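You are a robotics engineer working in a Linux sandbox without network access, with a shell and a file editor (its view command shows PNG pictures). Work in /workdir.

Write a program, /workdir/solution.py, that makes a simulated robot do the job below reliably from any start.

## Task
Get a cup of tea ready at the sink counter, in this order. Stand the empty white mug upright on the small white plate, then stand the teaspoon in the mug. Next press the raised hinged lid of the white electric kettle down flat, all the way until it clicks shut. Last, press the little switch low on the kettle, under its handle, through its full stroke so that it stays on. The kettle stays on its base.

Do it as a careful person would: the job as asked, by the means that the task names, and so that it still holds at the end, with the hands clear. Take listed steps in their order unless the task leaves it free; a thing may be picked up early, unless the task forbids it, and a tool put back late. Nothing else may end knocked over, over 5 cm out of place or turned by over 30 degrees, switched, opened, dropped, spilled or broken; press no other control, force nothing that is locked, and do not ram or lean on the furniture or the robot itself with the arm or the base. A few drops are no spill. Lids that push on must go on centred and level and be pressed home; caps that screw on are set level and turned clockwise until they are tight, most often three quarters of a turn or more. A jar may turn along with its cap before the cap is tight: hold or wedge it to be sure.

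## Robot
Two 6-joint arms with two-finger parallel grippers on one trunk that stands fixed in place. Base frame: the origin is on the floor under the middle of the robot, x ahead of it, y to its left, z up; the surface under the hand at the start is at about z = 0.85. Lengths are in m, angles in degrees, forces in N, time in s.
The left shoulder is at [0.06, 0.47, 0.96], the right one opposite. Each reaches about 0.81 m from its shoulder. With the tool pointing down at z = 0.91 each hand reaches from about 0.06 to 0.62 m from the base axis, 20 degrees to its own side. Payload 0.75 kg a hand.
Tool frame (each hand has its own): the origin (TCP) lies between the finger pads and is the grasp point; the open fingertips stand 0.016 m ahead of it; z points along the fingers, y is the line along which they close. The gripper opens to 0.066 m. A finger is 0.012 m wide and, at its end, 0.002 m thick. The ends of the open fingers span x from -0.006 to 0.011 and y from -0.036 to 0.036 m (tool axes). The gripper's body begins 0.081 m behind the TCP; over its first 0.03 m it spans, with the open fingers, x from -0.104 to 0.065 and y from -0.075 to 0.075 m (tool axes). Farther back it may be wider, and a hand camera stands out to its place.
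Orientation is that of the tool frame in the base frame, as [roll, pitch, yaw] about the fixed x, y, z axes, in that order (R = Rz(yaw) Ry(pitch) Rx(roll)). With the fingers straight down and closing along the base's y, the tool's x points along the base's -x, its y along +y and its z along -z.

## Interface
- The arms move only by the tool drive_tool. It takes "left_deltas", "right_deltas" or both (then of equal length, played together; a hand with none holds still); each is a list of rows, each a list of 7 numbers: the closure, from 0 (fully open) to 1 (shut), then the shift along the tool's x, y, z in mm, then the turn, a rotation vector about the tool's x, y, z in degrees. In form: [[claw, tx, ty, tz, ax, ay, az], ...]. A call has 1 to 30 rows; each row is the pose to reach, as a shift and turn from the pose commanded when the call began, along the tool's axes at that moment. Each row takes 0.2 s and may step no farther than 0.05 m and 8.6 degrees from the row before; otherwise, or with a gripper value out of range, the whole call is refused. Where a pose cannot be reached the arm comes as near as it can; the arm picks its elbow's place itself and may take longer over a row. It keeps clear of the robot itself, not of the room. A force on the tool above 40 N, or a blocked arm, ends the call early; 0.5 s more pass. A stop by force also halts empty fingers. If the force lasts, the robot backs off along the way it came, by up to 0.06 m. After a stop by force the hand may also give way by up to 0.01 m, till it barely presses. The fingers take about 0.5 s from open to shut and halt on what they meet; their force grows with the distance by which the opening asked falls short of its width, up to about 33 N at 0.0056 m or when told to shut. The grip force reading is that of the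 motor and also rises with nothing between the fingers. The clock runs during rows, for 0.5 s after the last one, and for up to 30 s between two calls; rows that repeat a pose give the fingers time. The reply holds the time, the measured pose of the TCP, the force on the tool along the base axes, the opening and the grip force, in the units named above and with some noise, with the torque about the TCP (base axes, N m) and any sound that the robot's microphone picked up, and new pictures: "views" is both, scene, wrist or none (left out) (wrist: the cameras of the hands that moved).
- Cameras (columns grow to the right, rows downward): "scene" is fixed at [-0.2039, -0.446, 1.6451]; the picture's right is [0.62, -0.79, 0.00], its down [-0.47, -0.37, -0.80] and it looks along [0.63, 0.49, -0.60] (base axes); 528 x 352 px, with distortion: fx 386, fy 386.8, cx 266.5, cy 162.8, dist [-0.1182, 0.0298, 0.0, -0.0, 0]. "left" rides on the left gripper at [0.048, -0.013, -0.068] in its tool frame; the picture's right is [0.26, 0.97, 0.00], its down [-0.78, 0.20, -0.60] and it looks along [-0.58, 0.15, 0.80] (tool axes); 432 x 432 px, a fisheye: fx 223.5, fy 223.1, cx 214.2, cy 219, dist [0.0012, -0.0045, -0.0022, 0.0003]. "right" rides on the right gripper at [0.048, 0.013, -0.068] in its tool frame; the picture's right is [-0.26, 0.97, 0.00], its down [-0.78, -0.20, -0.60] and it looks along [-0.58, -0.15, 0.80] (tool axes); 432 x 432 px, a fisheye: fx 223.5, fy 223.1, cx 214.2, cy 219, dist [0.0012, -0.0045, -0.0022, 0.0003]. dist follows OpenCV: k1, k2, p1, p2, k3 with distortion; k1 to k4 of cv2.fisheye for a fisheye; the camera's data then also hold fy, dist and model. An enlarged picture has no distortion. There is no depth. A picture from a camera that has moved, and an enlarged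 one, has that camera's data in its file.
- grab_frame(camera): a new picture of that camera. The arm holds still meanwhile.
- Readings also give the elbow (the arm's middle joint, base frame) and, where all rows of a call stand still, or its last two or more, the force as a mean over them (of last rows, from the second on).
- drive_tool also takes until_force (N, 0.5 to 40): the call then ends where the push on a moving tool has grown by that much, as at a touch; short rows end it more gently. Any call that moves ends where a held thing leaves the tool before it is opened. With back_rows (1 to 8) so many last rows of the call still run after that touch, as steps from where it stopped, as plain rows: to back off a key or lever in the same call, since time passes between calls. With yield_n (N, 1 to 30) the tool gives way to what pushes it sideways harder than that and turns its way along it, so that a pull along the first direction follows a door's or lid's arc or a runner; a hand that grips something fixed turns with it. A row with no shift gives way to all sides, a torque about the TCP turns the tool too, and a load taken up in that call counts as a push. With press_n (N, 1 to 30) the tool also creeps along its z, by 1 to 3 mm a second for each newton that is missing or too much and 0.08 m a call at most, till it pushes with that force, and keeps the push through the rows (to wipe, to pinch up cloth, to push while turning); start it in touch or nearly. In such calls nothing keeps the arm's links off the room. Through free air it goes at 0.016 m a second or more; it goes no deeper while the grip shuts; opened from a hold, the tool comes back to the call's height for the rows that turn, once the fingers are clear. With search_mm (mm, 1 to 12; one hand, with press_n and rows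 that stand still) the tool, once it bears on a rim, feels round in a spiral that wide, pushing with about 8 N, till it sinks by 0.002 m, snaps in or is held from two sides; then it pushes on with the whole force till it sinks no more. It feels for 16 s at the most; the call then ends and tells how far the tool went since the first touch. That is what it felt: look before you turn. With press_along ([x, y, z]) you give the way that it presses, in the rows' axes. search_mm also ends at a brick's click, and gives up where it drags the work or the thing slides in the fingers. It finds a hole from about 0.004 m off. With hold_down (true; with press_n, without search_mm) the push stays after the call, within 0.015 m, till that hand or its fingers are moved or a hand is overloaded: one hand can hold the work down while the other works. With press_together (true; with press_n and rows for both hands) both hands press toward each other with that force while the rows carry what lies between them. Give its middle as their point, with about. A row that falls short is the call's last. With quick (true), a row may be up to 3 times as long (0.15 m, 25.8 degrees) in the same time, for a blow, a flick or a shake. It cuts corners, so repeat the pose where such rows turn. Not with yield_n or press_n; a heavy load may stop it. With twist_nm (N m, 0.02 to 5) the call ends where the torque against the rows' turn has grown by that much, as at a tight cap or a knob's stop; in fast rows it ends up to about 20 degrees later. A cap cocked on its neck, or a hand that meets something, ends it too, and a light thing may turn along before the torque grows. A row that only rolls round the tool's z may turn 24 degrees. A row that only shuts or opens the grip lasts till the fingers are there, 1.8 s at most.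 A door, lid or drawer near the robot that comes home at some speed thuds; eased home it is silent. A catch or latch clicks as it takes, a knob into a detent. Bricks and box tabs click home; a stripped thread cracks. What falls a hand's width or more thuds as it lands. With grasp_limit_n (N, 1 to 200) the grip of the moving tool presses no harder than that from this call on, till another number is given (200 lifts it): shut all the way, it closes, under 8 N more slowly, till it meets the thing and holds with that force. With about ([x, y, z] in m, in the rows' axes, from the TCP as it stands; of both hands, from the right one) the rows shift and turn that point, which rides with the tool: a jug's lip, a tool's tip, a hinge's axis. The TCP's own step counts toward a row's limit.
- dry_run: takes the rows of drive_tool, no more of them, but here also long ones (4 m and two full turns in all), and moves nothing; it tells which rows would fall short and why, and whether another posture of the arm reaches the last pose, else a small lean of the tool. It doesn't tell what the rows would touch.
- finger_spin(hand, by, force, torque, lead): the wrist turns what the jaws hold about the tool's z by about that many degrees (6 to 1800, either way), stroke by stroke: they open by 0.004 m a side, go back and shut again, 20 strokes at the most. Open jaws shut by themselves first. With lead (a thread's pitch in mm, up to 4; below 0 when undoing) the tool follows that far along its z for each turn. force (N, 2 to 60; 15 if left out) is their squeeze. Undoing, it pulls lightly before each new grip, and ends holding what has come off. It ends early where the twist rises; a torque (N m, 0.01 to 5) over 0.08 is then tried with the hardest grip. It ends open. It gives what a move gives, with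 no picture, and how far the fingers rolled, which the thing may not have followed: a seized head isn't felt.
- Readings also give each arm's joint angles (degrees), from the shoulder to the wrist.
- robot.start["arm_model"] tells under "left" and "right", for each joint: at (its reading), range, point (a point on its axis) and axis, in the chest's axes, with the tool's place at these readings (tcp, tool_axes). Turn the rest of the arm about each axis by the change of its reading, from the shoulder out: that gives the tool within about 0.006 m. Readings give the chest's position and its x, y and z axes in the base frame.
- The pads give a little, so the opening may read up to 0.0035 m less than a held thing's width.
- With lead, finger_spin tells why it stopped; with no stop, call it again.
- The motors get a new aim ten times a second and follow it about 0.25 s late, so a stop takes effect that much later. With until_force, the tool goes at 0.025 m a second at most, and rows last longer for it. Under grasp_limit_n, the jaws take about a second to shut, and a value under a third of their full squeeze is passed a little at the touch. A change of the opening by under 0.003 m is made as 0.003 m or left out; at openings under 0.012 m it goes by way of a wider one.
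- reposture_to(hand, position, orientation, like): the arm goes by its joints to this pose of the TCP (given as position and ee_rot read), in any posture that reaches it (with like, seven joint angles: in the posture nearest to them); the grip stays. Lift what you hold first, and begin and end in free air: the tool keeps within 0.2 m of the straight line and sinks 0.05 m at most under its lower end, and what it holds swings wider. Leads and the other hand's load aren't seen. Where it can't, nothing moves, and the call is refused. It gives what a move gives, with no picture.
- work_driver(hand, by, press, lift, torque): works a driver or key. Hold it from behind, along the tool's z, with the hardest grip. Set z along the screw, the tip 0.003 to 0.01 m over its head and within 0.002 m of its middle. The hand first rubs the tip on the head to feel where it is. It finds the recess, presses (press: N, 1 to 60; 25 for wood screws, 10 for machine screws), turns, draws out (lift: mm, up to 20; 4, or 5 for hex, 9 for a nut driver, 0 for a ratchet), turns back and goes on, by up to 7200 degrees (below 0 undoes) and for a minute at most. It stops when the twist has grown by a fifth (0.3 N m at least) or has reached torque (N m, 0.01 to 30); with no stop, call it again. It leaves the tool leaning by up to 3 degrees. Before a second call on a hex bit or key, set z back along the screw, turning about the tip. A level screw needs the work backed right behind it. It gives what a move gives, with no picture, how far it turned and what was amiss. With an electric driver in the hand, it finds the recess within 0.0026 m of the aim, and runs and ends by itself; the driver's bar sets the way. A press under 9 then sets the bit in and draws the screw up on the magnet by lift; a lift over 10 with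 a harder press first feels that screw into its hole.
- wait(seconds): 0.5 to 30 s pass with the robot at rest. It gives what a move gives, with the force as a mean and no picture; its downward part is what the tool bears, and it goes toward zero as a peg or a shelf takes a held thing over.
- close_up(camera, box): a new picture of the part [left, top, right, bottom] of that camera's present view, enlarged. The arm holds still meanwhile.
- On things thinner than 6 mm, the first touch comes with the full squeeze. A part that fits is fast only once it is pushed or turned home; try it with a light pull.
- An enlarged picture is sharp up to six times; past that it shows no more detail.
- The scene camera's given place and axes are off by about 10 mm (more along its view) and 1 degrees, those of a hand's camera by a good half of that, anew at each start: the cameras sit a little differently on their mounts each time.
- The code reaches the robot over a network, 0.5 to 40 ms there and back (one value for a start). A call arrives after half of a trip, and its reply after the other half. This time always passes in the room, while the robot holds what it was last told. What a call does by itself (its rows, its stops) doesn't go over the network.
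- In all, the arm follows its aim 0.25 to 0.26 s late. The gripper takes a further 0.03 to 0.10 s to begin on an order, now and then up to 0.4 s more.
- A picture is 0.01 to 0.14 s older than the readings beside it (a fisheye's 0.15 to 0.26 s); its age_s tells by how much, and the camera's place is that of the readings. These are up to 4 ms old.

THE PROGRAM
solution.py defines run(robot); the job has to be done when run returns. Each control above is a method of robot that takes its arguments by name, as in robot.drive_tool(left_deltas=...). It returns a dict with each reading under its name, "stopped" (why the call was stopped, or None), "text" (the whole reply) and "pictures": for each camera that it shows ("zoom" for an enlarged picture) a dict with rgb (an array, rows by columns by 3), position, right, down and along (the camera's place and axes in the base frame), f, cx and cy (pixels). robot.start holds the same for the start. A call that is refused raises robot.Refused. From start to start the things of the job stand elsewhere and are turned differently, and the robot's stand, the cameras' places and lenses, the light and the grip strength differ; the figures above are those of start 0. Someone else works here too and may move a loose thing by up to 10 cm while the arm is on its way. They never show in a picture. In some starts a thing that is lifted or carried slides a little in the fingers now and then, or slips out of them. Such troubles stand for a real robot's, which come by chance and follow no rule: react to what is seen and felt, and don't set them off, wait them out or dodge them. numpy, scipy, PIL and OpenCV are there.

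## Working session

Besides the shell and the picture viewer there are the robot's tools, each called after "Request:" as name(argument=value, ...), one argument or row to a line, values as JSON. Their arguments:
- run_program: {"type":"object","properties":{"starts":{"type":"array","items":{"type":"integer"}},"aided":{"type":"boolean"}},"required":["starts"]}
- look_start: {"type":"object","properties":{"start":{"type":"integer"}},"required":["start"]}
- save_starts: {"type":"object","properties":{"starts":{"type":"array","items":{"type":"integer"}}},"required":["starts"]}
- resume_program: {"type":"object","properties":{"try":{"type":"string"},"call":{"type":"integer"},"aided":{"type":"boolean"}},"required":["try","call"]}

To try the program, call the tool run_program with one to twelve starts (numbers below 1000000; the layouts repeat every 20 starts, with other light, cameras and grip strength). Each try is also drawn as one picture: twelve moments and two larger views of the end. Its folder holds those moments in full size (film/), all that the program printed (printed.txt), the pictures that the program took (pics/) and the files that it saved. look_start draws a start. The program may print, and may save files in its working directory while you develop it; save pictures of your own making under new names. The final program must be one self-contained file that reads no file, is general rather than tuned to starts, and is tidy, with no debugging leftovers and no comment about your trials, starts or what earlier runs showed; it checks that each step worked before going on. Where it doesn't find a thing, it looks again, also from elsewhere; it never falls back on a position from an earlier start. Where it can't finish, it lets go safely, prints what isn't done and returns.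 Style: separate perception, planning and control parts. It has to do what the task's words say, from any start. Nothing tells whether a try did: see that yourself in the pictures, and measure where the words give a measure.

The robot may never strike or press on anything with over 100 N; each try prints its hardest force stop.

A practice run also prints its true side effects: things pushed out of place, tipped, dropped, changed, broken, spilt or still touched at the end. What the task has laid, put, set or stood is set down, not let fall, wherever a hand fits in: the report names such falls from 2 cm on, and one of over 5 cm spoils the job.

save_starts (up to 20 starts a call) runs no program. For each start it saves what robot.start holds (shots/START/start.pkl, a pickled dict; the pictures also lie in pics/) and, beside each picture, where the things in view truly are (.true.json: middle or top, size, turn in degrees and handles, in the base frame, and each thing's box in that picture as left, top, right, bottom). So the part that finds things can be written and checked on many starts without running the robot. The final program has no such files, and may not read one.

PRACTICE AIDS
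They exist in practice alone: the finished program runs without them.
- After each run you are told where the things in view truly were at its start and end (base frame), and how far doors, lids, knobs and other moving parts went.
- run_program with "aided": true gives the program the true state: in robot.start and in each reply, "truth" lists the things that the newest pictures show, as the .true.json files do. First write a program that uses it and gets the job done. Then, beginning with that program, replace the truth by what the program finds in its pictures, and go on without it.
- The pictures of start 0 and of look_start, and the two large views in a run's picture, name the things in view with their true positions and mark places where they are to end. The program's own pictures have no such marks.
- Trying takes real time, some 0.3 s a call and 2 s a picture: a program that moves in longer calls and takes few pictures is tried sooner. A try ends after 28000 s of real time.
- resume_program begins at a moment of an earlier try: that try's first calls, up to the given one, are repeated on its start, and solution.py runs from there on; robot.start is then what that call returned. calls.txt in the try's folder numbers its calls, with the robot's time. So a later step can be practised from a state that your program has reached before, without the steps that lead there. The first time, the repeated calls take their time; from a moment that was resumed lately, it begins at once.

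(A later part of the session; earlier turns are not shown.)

Request:
run_program(
  starts=[1011,1012,1013,1014,1015,1016,1017,1018,1019,1020],
)

```text
start 1011: the program ran to its end; ended at 314 s after 205 calls; force stops 0; side effects: none; picture: runs/030_start1011/film.png
truly, at the start (base frame, m): white mug middle [0.538, 0.177, 0.889], turned -44.0 degrees; small enamel plate middle [0.364, -0.107, 0.859], turned 137.0 degrees; teaspoon middle [0.444, -0.351, 0.853], turned 104.0 degrees; kettle lid middle [0.593, -0.125, 1.119], turned to 82.0 degrees (shut 0.0, open 82.0); water jug middle [0.416, -0.6, 0.925], turned 0.0 degrees; sponge middle [0.281, -0.379, 0.87]; sink tap middle [0.603, 0.46, 1.053], turned to 0.0 degrees (shut 0.0, open 120.0); immersion heater middle [0.448, -0.48, 0.867], turned 180.0 degrees; coffee bean jar lid middle [0.26, -0.76, 0.964], turned -90.0 degrees; coffee bean jar middle [0.26, -0.76, 0.909], turned -90.0 degrees; sink blind winder middle [0.652, -0.426, 1.344], turned to 0.0 degrees (shut 0.0, open 1440.0); immersion heater plug middle [0.688, -0.55, 1.0], turned -90.0 degrees; kettle base plug middle [0.688, -0.36, 1.0], turned -90.0 degrees; immersion heater switch middle [0.67, -0.66, 0.993], turned to -0.0 degrees (shut 0.0, open 55.0)
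truly, at the end (base frame, m): white mug middle [0.373, -0.124, 0.894], turned -61.0 degrees; small enamel plate middle [0.364, -0.108, 0.859], turned 137.0 degrees; teaspoon middle [0.381, -0.105, 0.914], turned -171.0 degrees; grounds mug top [0.364, -0.108, 0.861], turned -61.0 degrees; kettle lid middle [0.586, -0.078, 1.065], turned to -0.0 degrees (shut 0.0, open 82.0); water jug middle [0.416, -0.6, 0.925], turned 0.0 degrees; sponge middle [0.281, -0.379, 0.87]; sink tap middle [0.603, 0.46, 1.053], turned to 0.0 degrees (shut 0.0, open 120.0); immersion heater middle [0.448, -0.48, 0.867], turned 180.0 degrees; coffee bean jar lid middle [0.26, -0.76, 0.964], turned -90.0 degrees; sink blind winder middle [0.652, -0.426, 1.344], turned to 0.0 degrees (shut 0.0, open 1440.0); coffee bean jar middle [0.26, -0.76, 0.909], turned -90.0 degrees; immersion heater plug middle [0.688, -0.55, 1.0], turned -90.0 degrees; kettle base plug middle [0.688, -0.36, 1.0], turned -90.0 degrees; immersion heater switch middle [0.67, -0.66, 0.993], turned to -0.0 degrees (shut 0.0, open 55.0)
truly, parts that move: kettle lid turns from 0 (shut) to 82 (open) degrees: 82 at the start, -0 to 82 on the way, -0 at the end; sink tap turns from 0 (shut) to 120 (open) degrees: 0 at the start, 0 to 0 on the way, 0 at the end; sink blind winder turns from 0 (shut) to 1440 (open) degrees: 0 at the start, 0 to 0 on the way, 0 at the end; immersion heater switch turns from 0 (shut) to 55 (open) degrees: -0 at the start, -0 to -0 on the way, -0 at the end; kettle switch turns from 0 (shut) to 14 (open) degrees: 0 at the start, 0 to 14 on the way, 14 at the end
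Done: mug on the plate, spoon in the mug, lid shut, kettle on.

start 1012: the program ran to its end; ended at 320 s after 207 calls; force stops 0; side effects: none; picture: runs/030_start1012/film.png
truly, at the start (base frame, m): white mug middle [0.529, 0.162, 0.889], turned -13.0 degrees; small enamel plate middle [0.353, -0.096, 0.86], turned -47.0 degrees; teaspoon middle [0.397, -0.375, 0.853], turned 102.0 degrees; kettle lid middle [0.593, -0.175, 1.119], turned to 82.0 degrees (shut 0.0, open 82.0); kettle switch middle [0.602, -0.227, 0.889], turned to 0.0 degrees (shut 0.0, open 14.0); sponge middle [0.281, -0.429, 0.87]; water jug middle [0.416, -0.65, 0.925], turned 0.0 degrees; sink tap middle [0.603, 0.41, 1.053], turned to 0.0 degrees (shut 0.0, open 120.0); immersion heater middle [0.448, -0.53, 0.867], turned 180.0 degrees; coffee bean jar lid middle [0.26, -0.81, 0.964], turned -90.0 degrees; sink blind winder middle [0.652, -0.476, 1.344], turned to 0.0 degrees (shut 0.0, open 1440.0); kettle base plug middle [0.688, -0.41, 1.0], turned -90.0 degrees; coffee bean jar middle [0.26, -0.81, 0.909], turned -90.0 degrees; immersion heater plug middle [0.688, -0.6, 1.0], turned -90.0 degrees
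truly, at the end (base frame, m): white mug middle [0.371, -0.107, 0.894], turned -34.0 degrees; small enamel plate middle [0.354, -0.096, 0.86], turned -47.0 degrees; teaspoon middle [0.375, -0.097, 0.915], turned -173.0 degrees; grounds mug top [0.355, -0.097, 0.862], turned -34.0 degrees; kettle lid middle [0.584, -0.127, 1.065], turned to -0.0 degrees (shut 0.0, open 82.0); kettle switch middle [0.602, -0.224, 0.879], turned to 14.0 degrees (shut 0.0, open 14.0); sponge middle [0.281, -0.429, 0.87]; sink tap middle [0.603, 0.41, 1.053], turned to 0.0 degrees (shut 0.0, open 120.0); water jug middle [0.416, -0.65, 0.925], turned 0.0 degrees; immersion heater middle [0.448, -0.53, 0.867], turned 180.0 degrees; sink blind winder middle [0.652, -0.476, 1.344], turned to 0.0 degrees (shut 0.0, open 1440.0); coffee bean jar lid middle [0.26, -0.81, 0.964], turned -90.0 degrees; kettle base plug middle [0.688, -0.41, 1.0], turned -90.0 degrees; immersion heater plug middle [0.688, -0.6, 1.0], turned -90.0 degrees; coffee bean jar middle [0.26, -0.81, 0.909], turned -90.0 degrees
truly, parts that move: kettle lid turns from 0 (shut) to 82 (open) degrees: 82 at the start, -0 to 82 on the way, -0 at the end; kettle switch turns from 0 (shut) to 14 (open) degrees: 0 at the start, 0 to 14 on the way, 14 at the end; sink tap turns from 0 (shut) to 120 (open) degrees: 0 at the start, 0 to 0 on the way, 0 at the end; sink blind winder turns from 0 (shut) to 1440 (open) degrees: 0 at the start, 0 to 0 on the way, 0 at the end; immersion heater switch turns from 0 (shut) to 55 (open) degrees: -0 at the start, -0 to -0 on the way, -0 at the end
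Done: mug on the plate, spoon in the mug, lid shut, kettle on.

start 1013: the program ran to its end; ended at 322 s after 207 calls; force stops 0; side effects: none; picture: runs/030_start1013/film.png
truly, at the start (base frame, m): white mug middle [0.342, 0.23, 0.889], turned -79.0 degrees; small enamel plate middle [0.354, -0.002, 0.859], turned 62.0 degrees; teaspoon middle [0.414, -0.3, 0.853], turned 40.0 degrees; kettle lid middle [0.593, -0.075, 1.119], turned to 82.0 degrees (shut 0.0, open 82.0); kettle switch middle [0.602, -0.127, 0.889], turned to 0.0 degrees (shut 0.0, open 14.0); water jug middle [0.416, -0.55, 0.925], turned 0.0 degrees; coffee bean jar lid middle [0.26, -0.71, 0.964], turned -90.0 degrees; sink tap middle [0.603, 0.51, 1.053], turned to 0.0 degrees (shut 0.0, open 120.0); sponge middle [0.281, -0.329, 0.87]; immersion heater middle [0.448, -0.43, 0.867], turned 180.0 degrees; coffee bean jar middle [0.26, -0.71, 0.909], turned -90.0 degrees; sink blind winder middle [0.652, -0.376, 1.344], turned to 0.0 degrees (shut 0.0, open 1440.0); immersion heater plug middle [0.688, -0.5, 1.0], turned -90.0 degrees; ground coffee jar lid middle [0.25, -0.82, 0.934], turned -90.0 degrees; immersion heater switch middle [0.67, -0.61, 0.993], turned to -0.0 degrees (shut 0.0, open 55.0); kettle base plug middle [0.688, -0.31, 1.0], turned -90.0 degrees
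truly, at the end (base frame, m): white mug middle [0.354, -0.021, 0.894], turned -97.0 degrees; small enamel plate middle [0.354, -0.002, 0.859], turned 62.0 degrees; teaspoon middle [0.375, 0.003, 0.915], turned -161.0 degrees; grounds mug top [0.356, -0.003, 0.861], turned -97.0 degrees; kettle lid middle [0.586, -0.029, 1.065], turned to -0.0 degrees (shut 0.0, open 82.0); kettle switch middle [0.603, -0.126, 0.879], turned to 14.0 degrees (shut 0.0, open 14.0); water jug middle [0.416, -0.55, 0.925], turned 0.0 degrees; coffee bean jar lid middle [0.26, -0.71, 0.964], turned -90.0 degrees; sink tap middle [0.603, 0.51, 1.053], turned to 0.0 degrees (shut 0.0, open 120.0); sponge middle [0.281, -0.329, 0.87]; immersion heater middle [0.448, -0.43, 0.867], turned 180.0 degrees; coffee bean jar middle [0.26, -0.71, 0.909], turned -90.0 degrees; sink blind winder middle [0.652, -0.376, 1.344], turned to 0.0 degrees (shut 0.0, open 1440.0); immersion heater plug middle [0.688, -0.5, 1.0], turned -90.0 degrees; ground coffee jar lid middle [0.25, -0.82, 0.934], turned -90.0 degrees; immersion heater switch middle [0.67, -0.61, 0.993], turned to -0.0 degrees (shut 0.0, open 55.0)
truly, parts that move: kettle lid turns from 0 (shut) to 82 (open) degrees: 82 at the start, -0 to 82 on the way, -0 at the end; kettle switch turns from 0 (shut) to 14 (open) degrees: 0 at the start, 0 to 14 on the way, 14 at the end; sink tap turns from 0 (shut) to 120 (open) degrees: 0 at the start, 0 to 0 on the way, 0 at the end; sink blind winder turns from 0 (shut) to 1440 (open) degrees: 0 at the start, 0 to 0 on the way, 0 at the end; immersion heater switch turns from 0 (shut) to 55 (open) degrees: -0 at the start, -0 to -0 on the way, -0 at the end
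Done: mug on the plate, spoon in the mug, lid shut, kettle on.

start 1014: the program ran to its end; ended at 328 s after 215 calls; force stops 0; side effects: none; picture: runs/030_start1014/film.png
truly, at the start (base frame, m): white mug middle [0.483, 0.272, 0.889], turned -14.0 degrees; small enamel plate middle [0.348, -0.089, 0.862], turned 160.0 degrees; teaspoon middle [0.442, -0.297, 0.853], turned 46.0 degrees; kettle lid middle [0.593, -0.075, 1.119], turned to 82.0 degrees (shut 0.0, open 82.0); kettle switch middle [0.602, -0.127, 0.889], turned to 0.0 degrees (shut 0.0, open 14.0); water jug middle [0.416, -0.55, 0.925], turned 0.0 degrees; coffee bean jar lid middle [0.26, -0.71, 0.964], turned -90.0 degrees; sponge middle [0.281, -0.329, 0.87]; sink tap middle [0.603, 0.51, 1.053], turned to 0.0 degrees (shut 0.0, open 120.0); immersion heater middle [0.448, -0.43, 0.867], turned 180.0 degrees; coffee bean jar middle [0.26, -0.71, 0.909], turned -90.0 degrees; sink blind winder middle [0.652, -0.376, 1.344], turned to 0.0 degrees (shut 0.0, open 1440.0); immersion heater plug middle [0.688, -0.5, 1.0], turned -90.0 degrees; ground coffee jar lid middle [0.25, -0.82, 0.934], turned -90.0 degrees; immersion heater switch middle [0.67, -0.61, 0.993], turned to -0.0 degrees (shut 0.0, open 55.0); kettle base plug middle [0.688, -0.31, 1.0], turned -90.0 degrees
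truly, at the end (base frame, m): white mug middle [0.36, -0.103, 0.896], turned -53.0 degrees; small enamel plate middle [0.348, -0.089, 0.862], turned 160.0 degrees; teaspoon middle [0.361, -0.086, 0.912], turned -170.0 degrees; grounds mug top [0.347, -0.088, 0.864], turned -53.0 degrees; kettle lid middle [0.587, -0.028, 1.065], turned to -0.0 degrees (shut 0.0, open 82.0); kettle switch middle [0.603, -0.125, 0.879], turned to 14.0 degrees (shut 0.0, open 14.0); water jug middle [0.416, -0.55, 0.925], turned 0.0 degrees; coffee bean jar lid middle [0.26, -0.71, 0.964], turned -90.0 degrees; sink tap middle [0.603, 0.51, 1.053], turned to 0.0 degrees (shut 0.0, open 120.0); sponge middle [0.281, -0.329, 0.87]; immersion heater middle [0.448, -0.43, 0.867], turned 180.0 degrees; coffee bean jar middle [0.26, -0.71, 0.909], turned -90.0 degrees; sink blind winder middle [0.652, -0.376, 1.344], turned to 0.0 degrees (shut 0.0, open 1440.0); immersion heater plug middle [0.688, -0.5, 1.0], turned -90.0 degrees; ground coffee jar lid middle [0.25, -0.82, 0.934], turned -90.0 degrees; immersion heater switch middle [0.67, -0.61, 0.993], turned to -0.0 degrees (shut 0.0, open 55.0)
truly, parts that move: kettle lid turns from 0 (shut) to 82 (open) degrees: 82 at the start, -0 to 82 on the way, -0 at the end; kettle switch turns from 0 (shut) to 14 (open) degrees: 0 at the start, 0 to 14 on the way, 14 at the end; sink tap turns from 0 (shut) to 120 (open) degrees: 0 at the start, 0 to 0 on the way, 0 at the end; sink blind winder turns from 0 (shut) to 1440 (open) degrees: 0 at the start, 0 to 0 on the way, 0 at the end; immersion heater switch turns from 0 (shut) to 55 (open) degrees: -0 at the start, -0 to -0 on the way, -0 at the end
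Done: mug on the plate, spoon in the mug, lid shut, kettle on.

start 1015: the program ran to its end; ended at 412 s after 273 calls; force stops 0; side effects: none; picture: runs/030_start1015/film.png
truly, at the start (base frame, m): white mug middle [0.367, 0.111, 0.889], turned -65.0 degrees; small enamel plate middle [0.352, -0.174, 0.861], turned -164.0 degrees; teaspoon middle [0.501, -0.316, 0.853], turned 138.0 degrees; grounds mug top [0.359, 0.128, 0.856], turned -65.0 degrees; kettle lid middle [0.593, -0.125, 1.119], turned to 82.0 degrees (shut 0.0, open 82.0); kettle switch middle [0.602, -0.177, 0.889], turned to 0.0 degrees (shut 0.0, open 14.0); water jug middle [0.416, -0.6, 0.925], turned 0.0 degrees; sponge middle [0.281, -0.379, 0.87]; sink tap middle [0.603, 0.46, 1.053], turned to 0.0 degrees (shut 0.0, open 120.0); immersion heater middle [0.448, -0.48, 0.867], turned 180.0 degrees; coffee bean jar lid middle [0.26, -0.76, 0.964], turned -90.0 degrees; coffee bean jar middle [0.26, -0.76, 0.909], turned -90.0 degrees; sink blind winder middle [0.652, -0.426, 1.344], turned to 0.0 degrees (shut 0.0, open 1440.0); immersion heater plug middle [0.688, -0.55, 1.0], turned -90.0 degrees; kettle base plug middle [0.688, -0.36, 1.0], turned -90.0 degrees; immersion heater switch middle [0.67, -0.66, 0.993], turned to -0.0 degrees (shut 0.0, open 55.0)
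truly, at the end (base frame, m): white mug middle [0.358, -0.189, 0.895], turned -83.0 degrees; small enamel plate middle [0.352, -0.174, 0.861], turned -164.0 degrees; teaspoon middle [0.374, -0.168, 0.915], turned -174.0 degrees; grounds mug top [0.355, -0.17, 0.862], turned -83.0 degrees; kettle lid middle [0.586, -0.075, 1.065], turned to -0.0 degrees (shut 0.0, open 82.0); kettle switch middle [0.606, -0.172, 0.88], turned to 14.0 degrees (shut 0.0, open 14.0); water jug middle [0.416, -0.6, 0.925], turned 0.0 degrees; sponge middle [0.281, -0.379, 0.87]; sink tap middle [0.603, 0.46, 1.053], turned to 0.0 degrees (shut 0.0, open 120.0); immersion heater middle [0.448, -0.48, 0.867], turned 180.0 degrees; coffee bean jar lid middle [0.26, -0.76, 0.964], turned -90.0 degrees; coffee bean jar middle [0.26, -0.76, 0.909], turned -90.0 degrees; sink blind winder middle [0.652, -0.426, 1.344], turned to 0.0 degrees (shut 0.0, open 1440.0); immersion heater plug middle [0.688, -0.55, 1.0], turned -90.0 degrees; kettle base plug middle [0.688, -0.36, 1.0], turned -90.0 degrees; immersion heater switch middle [0.67, -0.66, 0.993], turned to -0.0 degrees (shut 0.0, open 55.0)
truly, parts that move: kettle lid turns from 0 (shut) to 82 (open) degrees: 82 at the start, -0 to 82 on the way, -0 at the end; kettle switch turns from 0 (shut) to 14 (open) degrees: 0 at the start, 0 to 14 on the way, 14 at the end; sink tap turns from 0 (shut) to 120 (open) degrees: 0 at the start, 0 to 0 on the way, 0 at the end; sink blind winder turns from 0 (shut) to 1440 (open) degrees: 0 at the start, 0 to 0 on the way, 0 at the end; immersion heater switch turns from 0 (shut) to 55 (open) degrees: -0 at the start, -0 to -0 on the way, -0 at the end
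Beginning this step again, because the mug is not where it was.
Done: mug on the plate, spoon in the mug, lid shut, kettle on.

start 1016: the program ran to its end; ended at 349 s after 233 calls; force stops 0; side effects: none; picture: runs/030_start1016/film.png
truly, at the start (base frame, m): white mug middle [0.42, 0.252, 0.889], turned -23.0 degrees; small enamel plate middle [0.357, -0.027, 0.859], turned -116.0 degrees; teaspoon middle [0.411, -0.251, 0.853], turned 12.0 degrees; kettle lid middle [0.593, -0.075, 1.119], turned to 82.0 degrees (shut 0.0, open 82.0); kettle switch middle [0.602, -0.127, 0.889], turned to 0.0 degrees (shut 0.0, open 14.0); water jug middle [0.416, -0.55, 0.925], turned 0.0 degrees; coffee bean jar lid middle [0.26, -0.71, 0.964], turned -90.0 degrees; sponge middle [0.281, -0.329, 0.87]; sink tap middle [0.603, 0.51, 1.053], turned to 0.0 degrees (shut 0.0, open 120.0); immersion heater middle [0.448, -0.43, 0.867], turned 180.0 degrees; coffee bean jar middle [0.26, -0.71, 0.909], turned -90.0 degrees; sink blind winder middle [0.652, -0.376, 1.344], turned to 0.0 degrees (shut 0.0, open 1440.0); immersion heater plug middle [0.688, -0.5, 1.0], turned -90.0 degrees; ground coffee jar lid middle [0.25, -0.82, 0.934], turned -90.0 degrees; immersion heater switch middle [0.67, -0.61, 0.993], turned to -0.0 degrees (shut 0.0, open 55.0); kettle base plug middle [0.688, -0.31, 1.0], turned -90.0 degrees
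truly, at the end (base frame, m): white mug middle [0.369, -0.044, 0.894], turned -52.0 degrees; small enamel plate middle [0.357, -0.027, 0.859], turned -116.0 degrees; teaspoon middle [0.355, -0.01, 0.914], turned -86.0 degrees; grounds mug top [0.358, -0.029, 0.861], turned -52.0 degrees; kettle lid middle [0.584, -0.023, 1.065], turned to -0.0 degrees (shut 0.0, open 82.0); kettle switch middle [0.6, -0.12, 0.879], turned to 14.0 degrees (shut 0.0, open 14.0); water jug middle [0.416, -0.55, 0.925], turned 0.0 degrees; coffee bean jar lid middle [0.26, -0.71, 0.964], turned -90.0 degrees; sink tap middle [0.603, 0.51, 1.053], turned to 0.0 degrees (shut 0.0, open 120.0); sponge middle [0.281, -0.329, 0.87]; immersion heater middle [0.448, -0.43, 0.867], turned 180.0 degrees; coffee bean jar middle [0.26, -0.71, 0.909], turned -90.0 degrees; sink blind winder middle [0.652, -0.376, 1.344], turned to 0.0 degrees (shut 0.0, open 1440.0); immersion heater plug middle [0.688, -0.5, 1.0], turned -90.0 degrees; ground coffee jar lid middle [0.25, -0.82, 0.934], turned -90.0 degrees; immersion heater switch middle [0.67, -0.61, 0.993], turned to -0.0 degrees (shut 0.0, open 55.0)
truly, parts that move: kettle lid turns from 0 (shut) to 82 (open) degrees: 82 at the start, -0 to 82 on the way, -0 at the end; kettle switch turns from 0 (shut) to 14 (open) degrees: 0 at the start, 0 to 14 on the way, 14 at the end; sink tap turns from 0 (shut) to 120 (open) degrees: 0 at the start, 0 to 0 on the way, 0 at the end; sink blind winder turns from 0 (shut) to 1440 (open) degrees: 0 at the start, 0 to 0 on the way, 0 at the end; immersion heater switch turns from 0 (shut) to 55 (open) degrees: -0 at the start, -0 to -0 on the way, -0 at the end; coffee mill crank turns from 0 (shut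) to 360 (open) degrees: 0 at the start, 0 to 0 on the way, 0 at the end
Done: mug on the plate, spoon in the mug, lid shut, kettle on.

start 1017: the program ran to its end; ended at 402 s after 272 calls; force stops 0; side effects: none; picture: runs/030_start1017/film.png
truly, at the start (base frame, m): white mug middle [0.486, 0.175, 0.889], turned -150.0 degrees; small enamel plate middle [0.351, -0.144, 0.862], turned 179.0 degrees; teaspoon middle [0.499, -0.246, 0.853], turned 120.0 degrees; grounds mug top [0.502, 0.184, 0.856], turned -150.0 degrees; kettle lid middle [0.593, -0.125, 1.119], turned to 82.0 degrees (shut 0.0, open 82.0); kettle switch middle [0.602, -0.177, 0.889], turned to 0.0 degrees (shut 0.0, open 14.0); water jug middle [0.416, -0.6, 0.925], turned 0.0 degrees; sponge middle [0.281, -0.379, 0.87]; sink tap middle [0.603, 0.46, 1.053], turned to 0.0 degrees (shut 0.0, open 120.0); immersion heater middle [0.448, -0.48, 0.867], turned 180.0 degrees; coffee bean jar lid middle [0.26, -0.76, 0.964], turned -90.0 degrees; coffee bean jar middle [0.26, -0.76, 0.909], turned -90.0 degrees; sink blind winder middle [0.652, -0.426, 1.344], turned to 0.0 degrees (shut 0.0, open 1440.0); immersion heater plug middle [0.688, -0.55, 1.0], turned -90.0 degrees; kettle base plug middle [0.688, -0.36, 1.0], turned -90.0 degrees; immersion heater switch middle [0.67, -0.66, 0.993], turned to -0.0 degrees (shut 0.0, open 55.0)
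truly, at the end (base frame, m): white mug middle [0.337, -0.137, 0.897], turned 172.0 degrees; small enamel plate middle [0.351, -0.144, 0.862], turned 179.0 degrees; teaspoon middle [0.374, -0.129, 0.917], turned -150.0 degrees; grounds mug top [0.354, -0.14, 0.863], turned 172.0 degrees; kettle lid middle [0.583, -0.081, 1.065], turned to -0.0 degrees (shut 0.0, open 82.0); kettle switch middle [0.599, -0.178, 0.879], turned to 14.0 degrees (shut 0.0, open 14.0); water jug middle [0.416, -0.6, 0.925], turned 0.0 degrees; sponge middle [0.281, -0.379, 0.87]; sink tap middle [0.603, 0.46, 1.053], turned to 0.0 degrees (shut 0.0, open 120.0); immersion heater middle [0.448, -0.48, 0.867], turned 180.0 degrees; coffee bean jar lid middle [0.26, -0.76, 0.964], turned -90.0 degrees; sink blind winder middle [0.652, -0.426, 1.344], turned to 0.0 degrees (shut 0.0, open 1440.0); coffee bean jar middle [0.26, -0.76, 0.909], turned -90.0 degrees; immersion heater plug middle [0.688, -0.55, 1.0], turned -90.0 degrees; kettle base plug middle [0.688, -0.36, 1.0], turned -90.0 degrees; immersion heater switch middle [0.67, -0.66, 0.993], turned to -0.0 degrees (shut 0.0, open 55.0)
truly, parts that move: kettle lid turns from 0 (shut) to 82 (open) degrees: 82 at the start, -0 to 82 on the way, -0 at the end; kettle switch turns from 0 (shut) to 14 (open) degrees: 0 at the start, 0 to 14 on the way, 14 at the end; sink tap turns from 0 (shut) to 120 (open) degrees: 0 at the start, 0 to 0 on the way, 0 at the end; sink blind winder turns from 0 (shut) to 1440 (open) degrees: 0 at the start, 0 to 0 on the way, 0 at the end; immersion heater switch turns from 0 (shut) to 55 (open) degrees: -0 at the start, -0 to -0 on the way, -0 at the end
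Done: mug on the plate, spoon in the mug, lid shut, kettle on.

start 1018: the program ran to its end; ended at 310 s after 205 calls; force stops 0; side effects: none; picture: runs/030_start1018/film.png
truly, at the start (base frame, m): white mug middle [0.446, 0.224, 0.889], turned 44.0 degrees; small enamel plate middle [0.356, 0.02, 0.859], turned 5.0 degrees; teaspoon middle [0.44, -0.311, 0.853], turned -97.0 degrees; grounds mug top [0.433, 0.211, 0.856], turned 44.0 degrees; kettle lid middle [0.593, -0.125, 1.119], turned to 82.0 degrees (shut 0.0, open 82.0); kettle switch middle [0.602, -0.177, 0.889], turned to 0.0 degrees (shut 0.0, open 14.0); water jug middle [0.416, -0.6, 0.925], turned 0.0 degrees; sponge middle [0.281, -0.379, 0.87]; sink tap middle [0.603, 0.46, 1.053], turned to 0.0 degrees (shut 0.0, open 120.0); immersion heater middle [0.448, -0.48, 0.867], turned 180.0 degrees; coffee bean jar lid middle [0.26, -0.76, 0.964], turned -90.0 degrees; coffee bean jar middle [0.26, -0.76, 0.909], turned -90.0 degrees; sink blind winder middle [0.652, -0.426, 1.344], turned to 0.0 degrees (shut 0.0, open 1440.0); immersion heater plug middle [0.688, -0.55, 1.0], turned -90.0 degrees; kettle base plug middle [0.688, -0.36, 1.0], turned -90.0 degrees; immersion heater switch middle [0.67, -0.66, 0.993], turned to -0.0 degrees (shut 0.0, open 55.0)
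truly, at the end (base frame, m): white mug middle [0.375, 0.025, 0.894], turned 18.0 degrees; small enamel plate middle [0.356, 0.019, 0.859], turned 5.0 degrees; teaspoon middle [0.355, 0.037, 0.914], turned -80.0 degrees; grounds mug top [0.357, 0.019, 0.861], turned 18.0 degrees; kettle lid middle [0.581, -0.077, 1.065], turned to -0.0 degrees (shut 0.0, open 82.0); kettle switch middle [0.597, -0.174, 0.879], turned to 14.0 degrees (shut 0.0, open 14.0); water jug middle [0.416, -0.6, 0.925], turned 0.0 degrees; sponge middle [0.281, -0.379, 0.87]; sink tap middle [0.603, 0.46, 1.053], turned to 0.0 degrees (shut 0.0, open 120.0); immersion heater middle [0.448, -0.48, 0.867], turned 180.0 degrees; coffee bean jar lid middle [0.26, -0.76, 0.964], turned -90.0 degrees; coffee bean jar middle [0.26, -0.76, 0.909], turned -90.0 degrees; sink blind winder middle [0.652, -0.426, 1.344], turned to 0.0 degrees (shut 0.0, open 1440.0); immersion heater plug middle [0.688, -0.55, 1.0], turned -90.0 degrees; kettle base plug middle [0.688, -0.36, 1.0], turned -90.0 degrees; immersion heater switch middle [0.67, -0.66, 0.993], turned to -0.0 degrees (shut 0.0, open 55.0)
truly, parts that move: kettle lid turns from 0 (shut) to 82 (open) degrees: 82 at the start, -0 to 82 on the way, -0 at the end; kettle switch turns from 0 (shut) to 14 (open) degrees: 0 at the start, 0 to 14 on the way, 14 at the end; sink tap turns from 0 (shut) to 120 (open) degrees: 0 at the start, 0 to 0 on the way, 0 at the end; sink blind winder turns from 0 (shut) to 1440 (open) degrees: 0 at the start, 0 to 0 on the way, 0 at the end; immersion heater switch turns from 0 (shut) to 55 (open) degrees: -0 at the start, -0 to -0 on the way, -0 at the end
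Done: mug on the plate, spoon in the mug, lid shut, kettle on.

start 1019: the program ran to its end; ended at 387 s after 268 calls; force stops 0; side effects: none; picture: runs/030_start1019/film.png
truly, at the start (base frame, m): white mug middle [0.561, 0.077, 0.889], turned 98.0 degrees; small enamel plate middle [0.36, -0.179, 0.859], turned 36.0 degrees; teaspoon middle [0.389, -0.342, 0.853], turned -23.0 degrees; grounds mug top [0.563, 0.059, 0.856], turned 98.0 degrees; kettle lid middle [0.593, -0.175, 1.119], turned to 82.0 degrees (shut 0.0, open 82.0); kettle switch middle [0.602, -0.227, 0.889], turned to 0.0 degrees (shut 0.0, open 14.0); sponge middle [0.281, -0.429, 0.87]; water jug middle [0.416, -0.65, 0.925], turned 0.0 degrees; sink tap middle [0.603, 0.41, 1.053], turned to 0.0 degrees (shut 0.0, open 120.0); immersion heater middle [0.448, -0.53, 0.867], turned 180.0 degrees; coffee bean jar lid middle [0.26, -0.81, 0.964], turned -90.0 degrees; sink blind winder middle [0.652, -0.476, 1.344], turned to 0.0 degrees (shut 0.0, open 1440.0); kettle base plug middle [0.688, -0.41, 1.0], turned -90.0 degrees; coffee bean jar middle [0.26, -0.81, 0.909], turned -90.0 degrees; immersion heater plug middle [0.688, -0.6, 1.0], turned -90.0 degrees
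truly, at the end (base frame, m): white mug middle [0.368, -0.159, 0.894], turned 73.0 degrees; small enamel plate middle [0.36, -0.179, 0.859], turned 36.0 degrees; teaspoon middle [0.365, -0.155, 0.916], turned -94.0 degrees; grounds mug top [0.362, -0.177, 0.861], turned 73.0 degrees; kettle lid middle [0.584, -0.131, 1.065], turned to -0.0 degrees (shut 0.0, open 82.0); kettle switch middle [0.605, -0.227, 0.879], turned to 14.0 degrees (shut 0.0, open 14.0); sponge middle [0.281, -0.429, 0.87]; water jug middle [0.416, -0.65, 0.925], turned 0.0 degrees; sink tap middle [0.603, 0.41, 1.053], turned to 0.0 degrees (shut 0.0, open 120.0); immersion heater middle [0.448, -0.53, 0.867], turned 180.0 degrees; coffee bean jar lid middle [0.26, -0.81, 0.964], turned -90.0 degrees; sink blind winder middle [0.652, -0.476, 1.344], turned to 0.0 degrees (shut 0.0, open 1440.0); kettle base plug middle [0.688, -0.41, 1.0], turned -90.0 degrees; immersion heater plug middle [0.688, -0.6, 1.0], turned -90.0 degrees; coffee bean jar middle [0.26, -0.81, 0.909], turned -90.0 degrees
truly, parts that move: kettle lid turns from 0 (shut) to 82 (open) degrees: 82 at the start, -0 to 82 on the way, -0 at the end; kettle switch turns from 0 (shut) to 14 (open) degrees: 0 at the start, 0 to 14 on the way, 14 at the end; sink tap turns from 0 (shut) to 120 (open) degrees: 0 at the start, 0 to 0 on the way, 0 at the end; sink blind winder turns from 0 (shut) to 1440 (open) degrees: 0 at the start, 0 to 0 on the way, 0 at the end
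Done: mug on the plate, spoon in the mug, lid shut, kettle on.

start 1020: the program ran to its end; ended at 317 s after 208 calls; force stops 0; side effects: none; picture: runs/030_start1020/film.png
truly, at the start (base frame, m): white mug middle [0.47, 0.12, 0.889], turned -60.0 degrees; small enamel plate middle [0.354, -0.099, 0.86], turned -104.0 degrees; teaspoon middle [0.464, -0.325, 0.853], turned 132.0 degrees; grounds mug top [0.461, 0.136, 0.856], turned -60.0 degrees; kettle lid middle [0.593, -0.125, 1.119], turned to 82.0 degrees (shut 0.0, open 82.0); kettle switch middle [0.602, -0.177, 0.889], turned to 0.0 degrees (shut 0.0, open 14.0); water jug middle [0.416, -0.6, 0.925], turned 0.0 degrees; sponge middle [0.281, -0.379, 0.87]; sink tap middle [0.603, 0.46, 1.053], turned to 0.0 degrees (shut 0.0, open 120.0); immersion heater middle [0.448, -0.48, 0.867], turned 180.0 degrees; coffee bean jar lid middle [0.26, -0.76, 0.964], turned -90.0 degrees; coffee bean jar middle [0.26, -0.76, 0.909], turned -90.0 degrees; sink blind winder middle [0.652, -0.426, 1.344], turned to 0.0 degrees (shut 0.0, open 1440.0); immersion heater plug middle [0.688, -0.55, 1.0], turned -90.0 degrees; kettle base plug middle [0.688, -0.36, 1.0], turned -90.0 degrees; immersion heater switch middle [0.67, -0.66, 0.993], turned to -0.0 degrees (shut 0.0, open 55.0)
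truly, at the end (base frame, m): white mug middle [0.362, -0.117, 0.894], turned -73.0 degrees; small enamel plate middle [0.355, -0.099, 0.86], turned -104.0 degrees; teaspoon middle [0.379, -0.096, 0.917], turned -167.0 degrees; grounds mug top [0.357, -0.099, 0.861], turned -73.0 degrees; kettle lid middle [0.585, -0.078, 1.065], turned to -0.0 degrees (shut 0.0, open 82.0); kettle switch middle [0.604, -0.174, 0.879], turned to 14.0 degrees (shut 0.0, open 14.0); water jug middle [0.416, -0.6, 0.925], turned 0.0 degrees; sponge middle [0.281, -0.379, 0.87]; sink tap middle [0.603, 0.46, 1.053], turned to 0.0 degrees (shut 0.0, open 120.0); immersion heater middle [0.448, -0.48, 0.867], turned 180.0 degrees; coffee bean jar lid middle [0.26, -0.76, 0.964], turned -90.0 degrees; coffee bean jar middle [0.26, -0.76, 0.909], turned -90.0 degrees; sink blind winder middle [0.652, -0.426, 1.344], turned to 0.0 degrees (shut 0.0, open 1440.0); immersion heater plug middle [0.688, -0.55, 1.0], turned -90.0 degrees; kettle base plug middle [0.688, -0.36, 1.0], turned -90.0 degrees; immersion heater switch middle [0.67, -0.66, 0.993], turned to -0.0 degrees (shut 0.0, open 55.0)
truly, parts that move: kettle lid turns from 0 (shut) to 82 (open) degrees: 82 at the start, -0 to 82 on the way, -0 at the end; kettle switch turns from 0 (shut) to 14 (open) degrees: 0 at the start, 0 to 14 on the way, 14 at the end; sink tap turns from 0 (shut) to 120 (open) degrees: 0 at the start, 0 to 0 on the way, 0 at the end; sink blind winder turns from 0 (shut) to 1440 (open) degrees: 0 at the start, 0 to 0 on the way, 0 at the end; immersion heater switch turns from 0 (shut) to 55 (open) degrees: -0 at the start, -0 to -0 on the way, -0 at the end
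Done: mug on the plate, spoon in the mug, lid shut, kettle on.
```

```bash
cd /workdir && md5sum solution.py runs/029_start1001/solution.py runs/030_start1020/solution.py && grep -H "Beginning" runs/029_*/printed.txt runs/030_*/printed.txt | cut -c1-150; grep -l "^Done" runs/029_*/printed.txt runs/030_*/printed.txt | wc -l; ls runs/029_start1005/film | head -14; rm -f view/a.png; python - <<'EOF'
import cv2, numpy as np
rows=[]
for r in ('029_start1005','029_start1009','030_start1015','029_start1007'):
    im=cv2.imread(f'/workdir/runs/{r}/film.png')
    cells=[im[200*(k//4):200*(k//4)+200,320*(k%4):320*(k%4)+320] for k in ((0,2,3,4) if r!='029_start1007' else (0,5,6,7))]
    row=np.hstack(cells).copy(); cv2.putText(row,r[-4:],(14,190),0,0.7,(0,255,255),2); rows.append(row)
cv2.imwrite('/workdir/view/a.png',np.vstack(rows))
EOF
```

```text
9b863f811fdd689789181f008b449f7a  solution.py
9b863f811fdd689789181f008b449f7a  runs/029_start1001/solution.py
9b863f811fdd689789181f008b449f7a  runs/030_start1020/solution.py
runs/029_start1003/printed.txt:Beginning this step again, because the right arm met something, or lost what it held.
runs/029_start1005/printed.txt:Beginning this step again, because the mug is not where it was.
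runs/029_start1007/printed.txt:Beginning this step again, because the spoon is not where it was.
runs/029_start1009/printed.txt:Beginning this step again, because the mug is not where it was.
runs/030_start1015/printed.txt:Beginning this step again, because the mug is not where it was.
20
00_0s.png
01_19s.png
02_54s.png
03_74s.png
04_92s.png
05_115s.png
06_135s.png
07_172s.png
08_204s.png
09_243s.png
10_303s.png
11_350s.png
```

View /workdir/view/a.png

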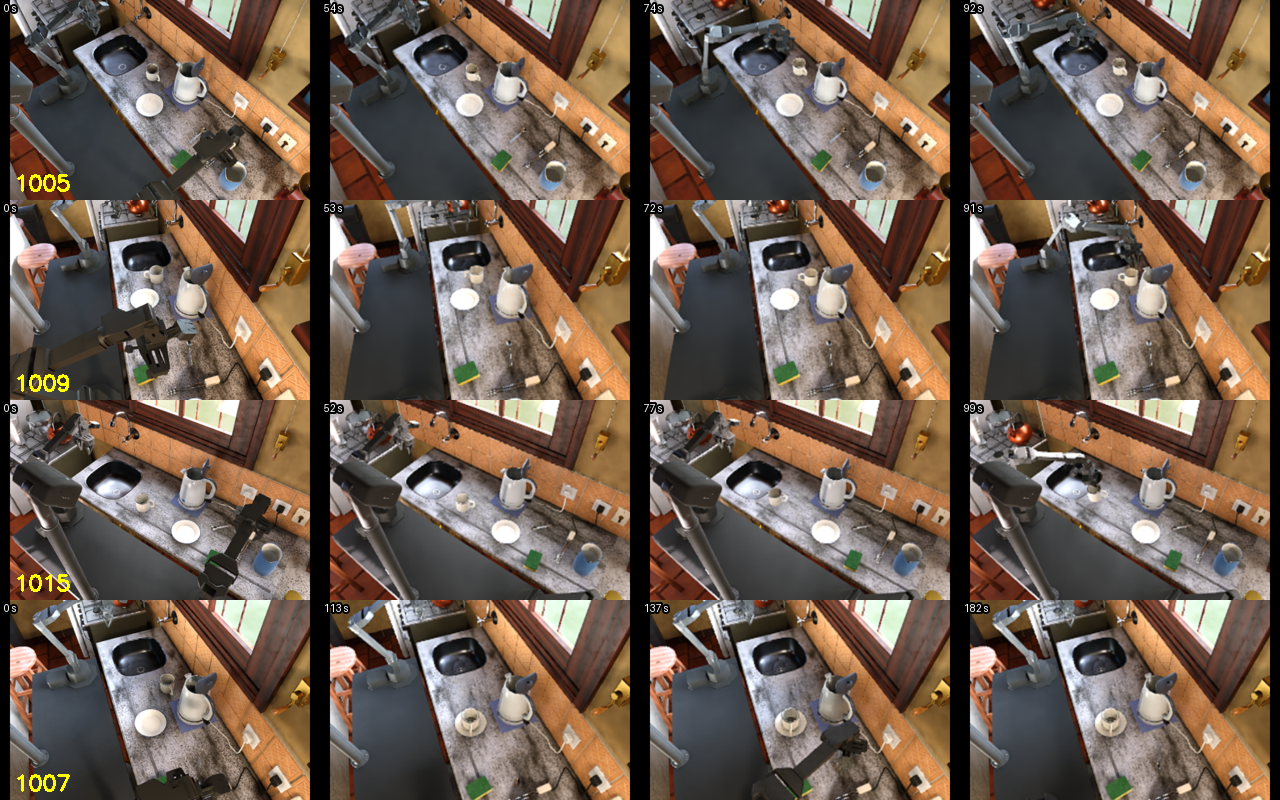

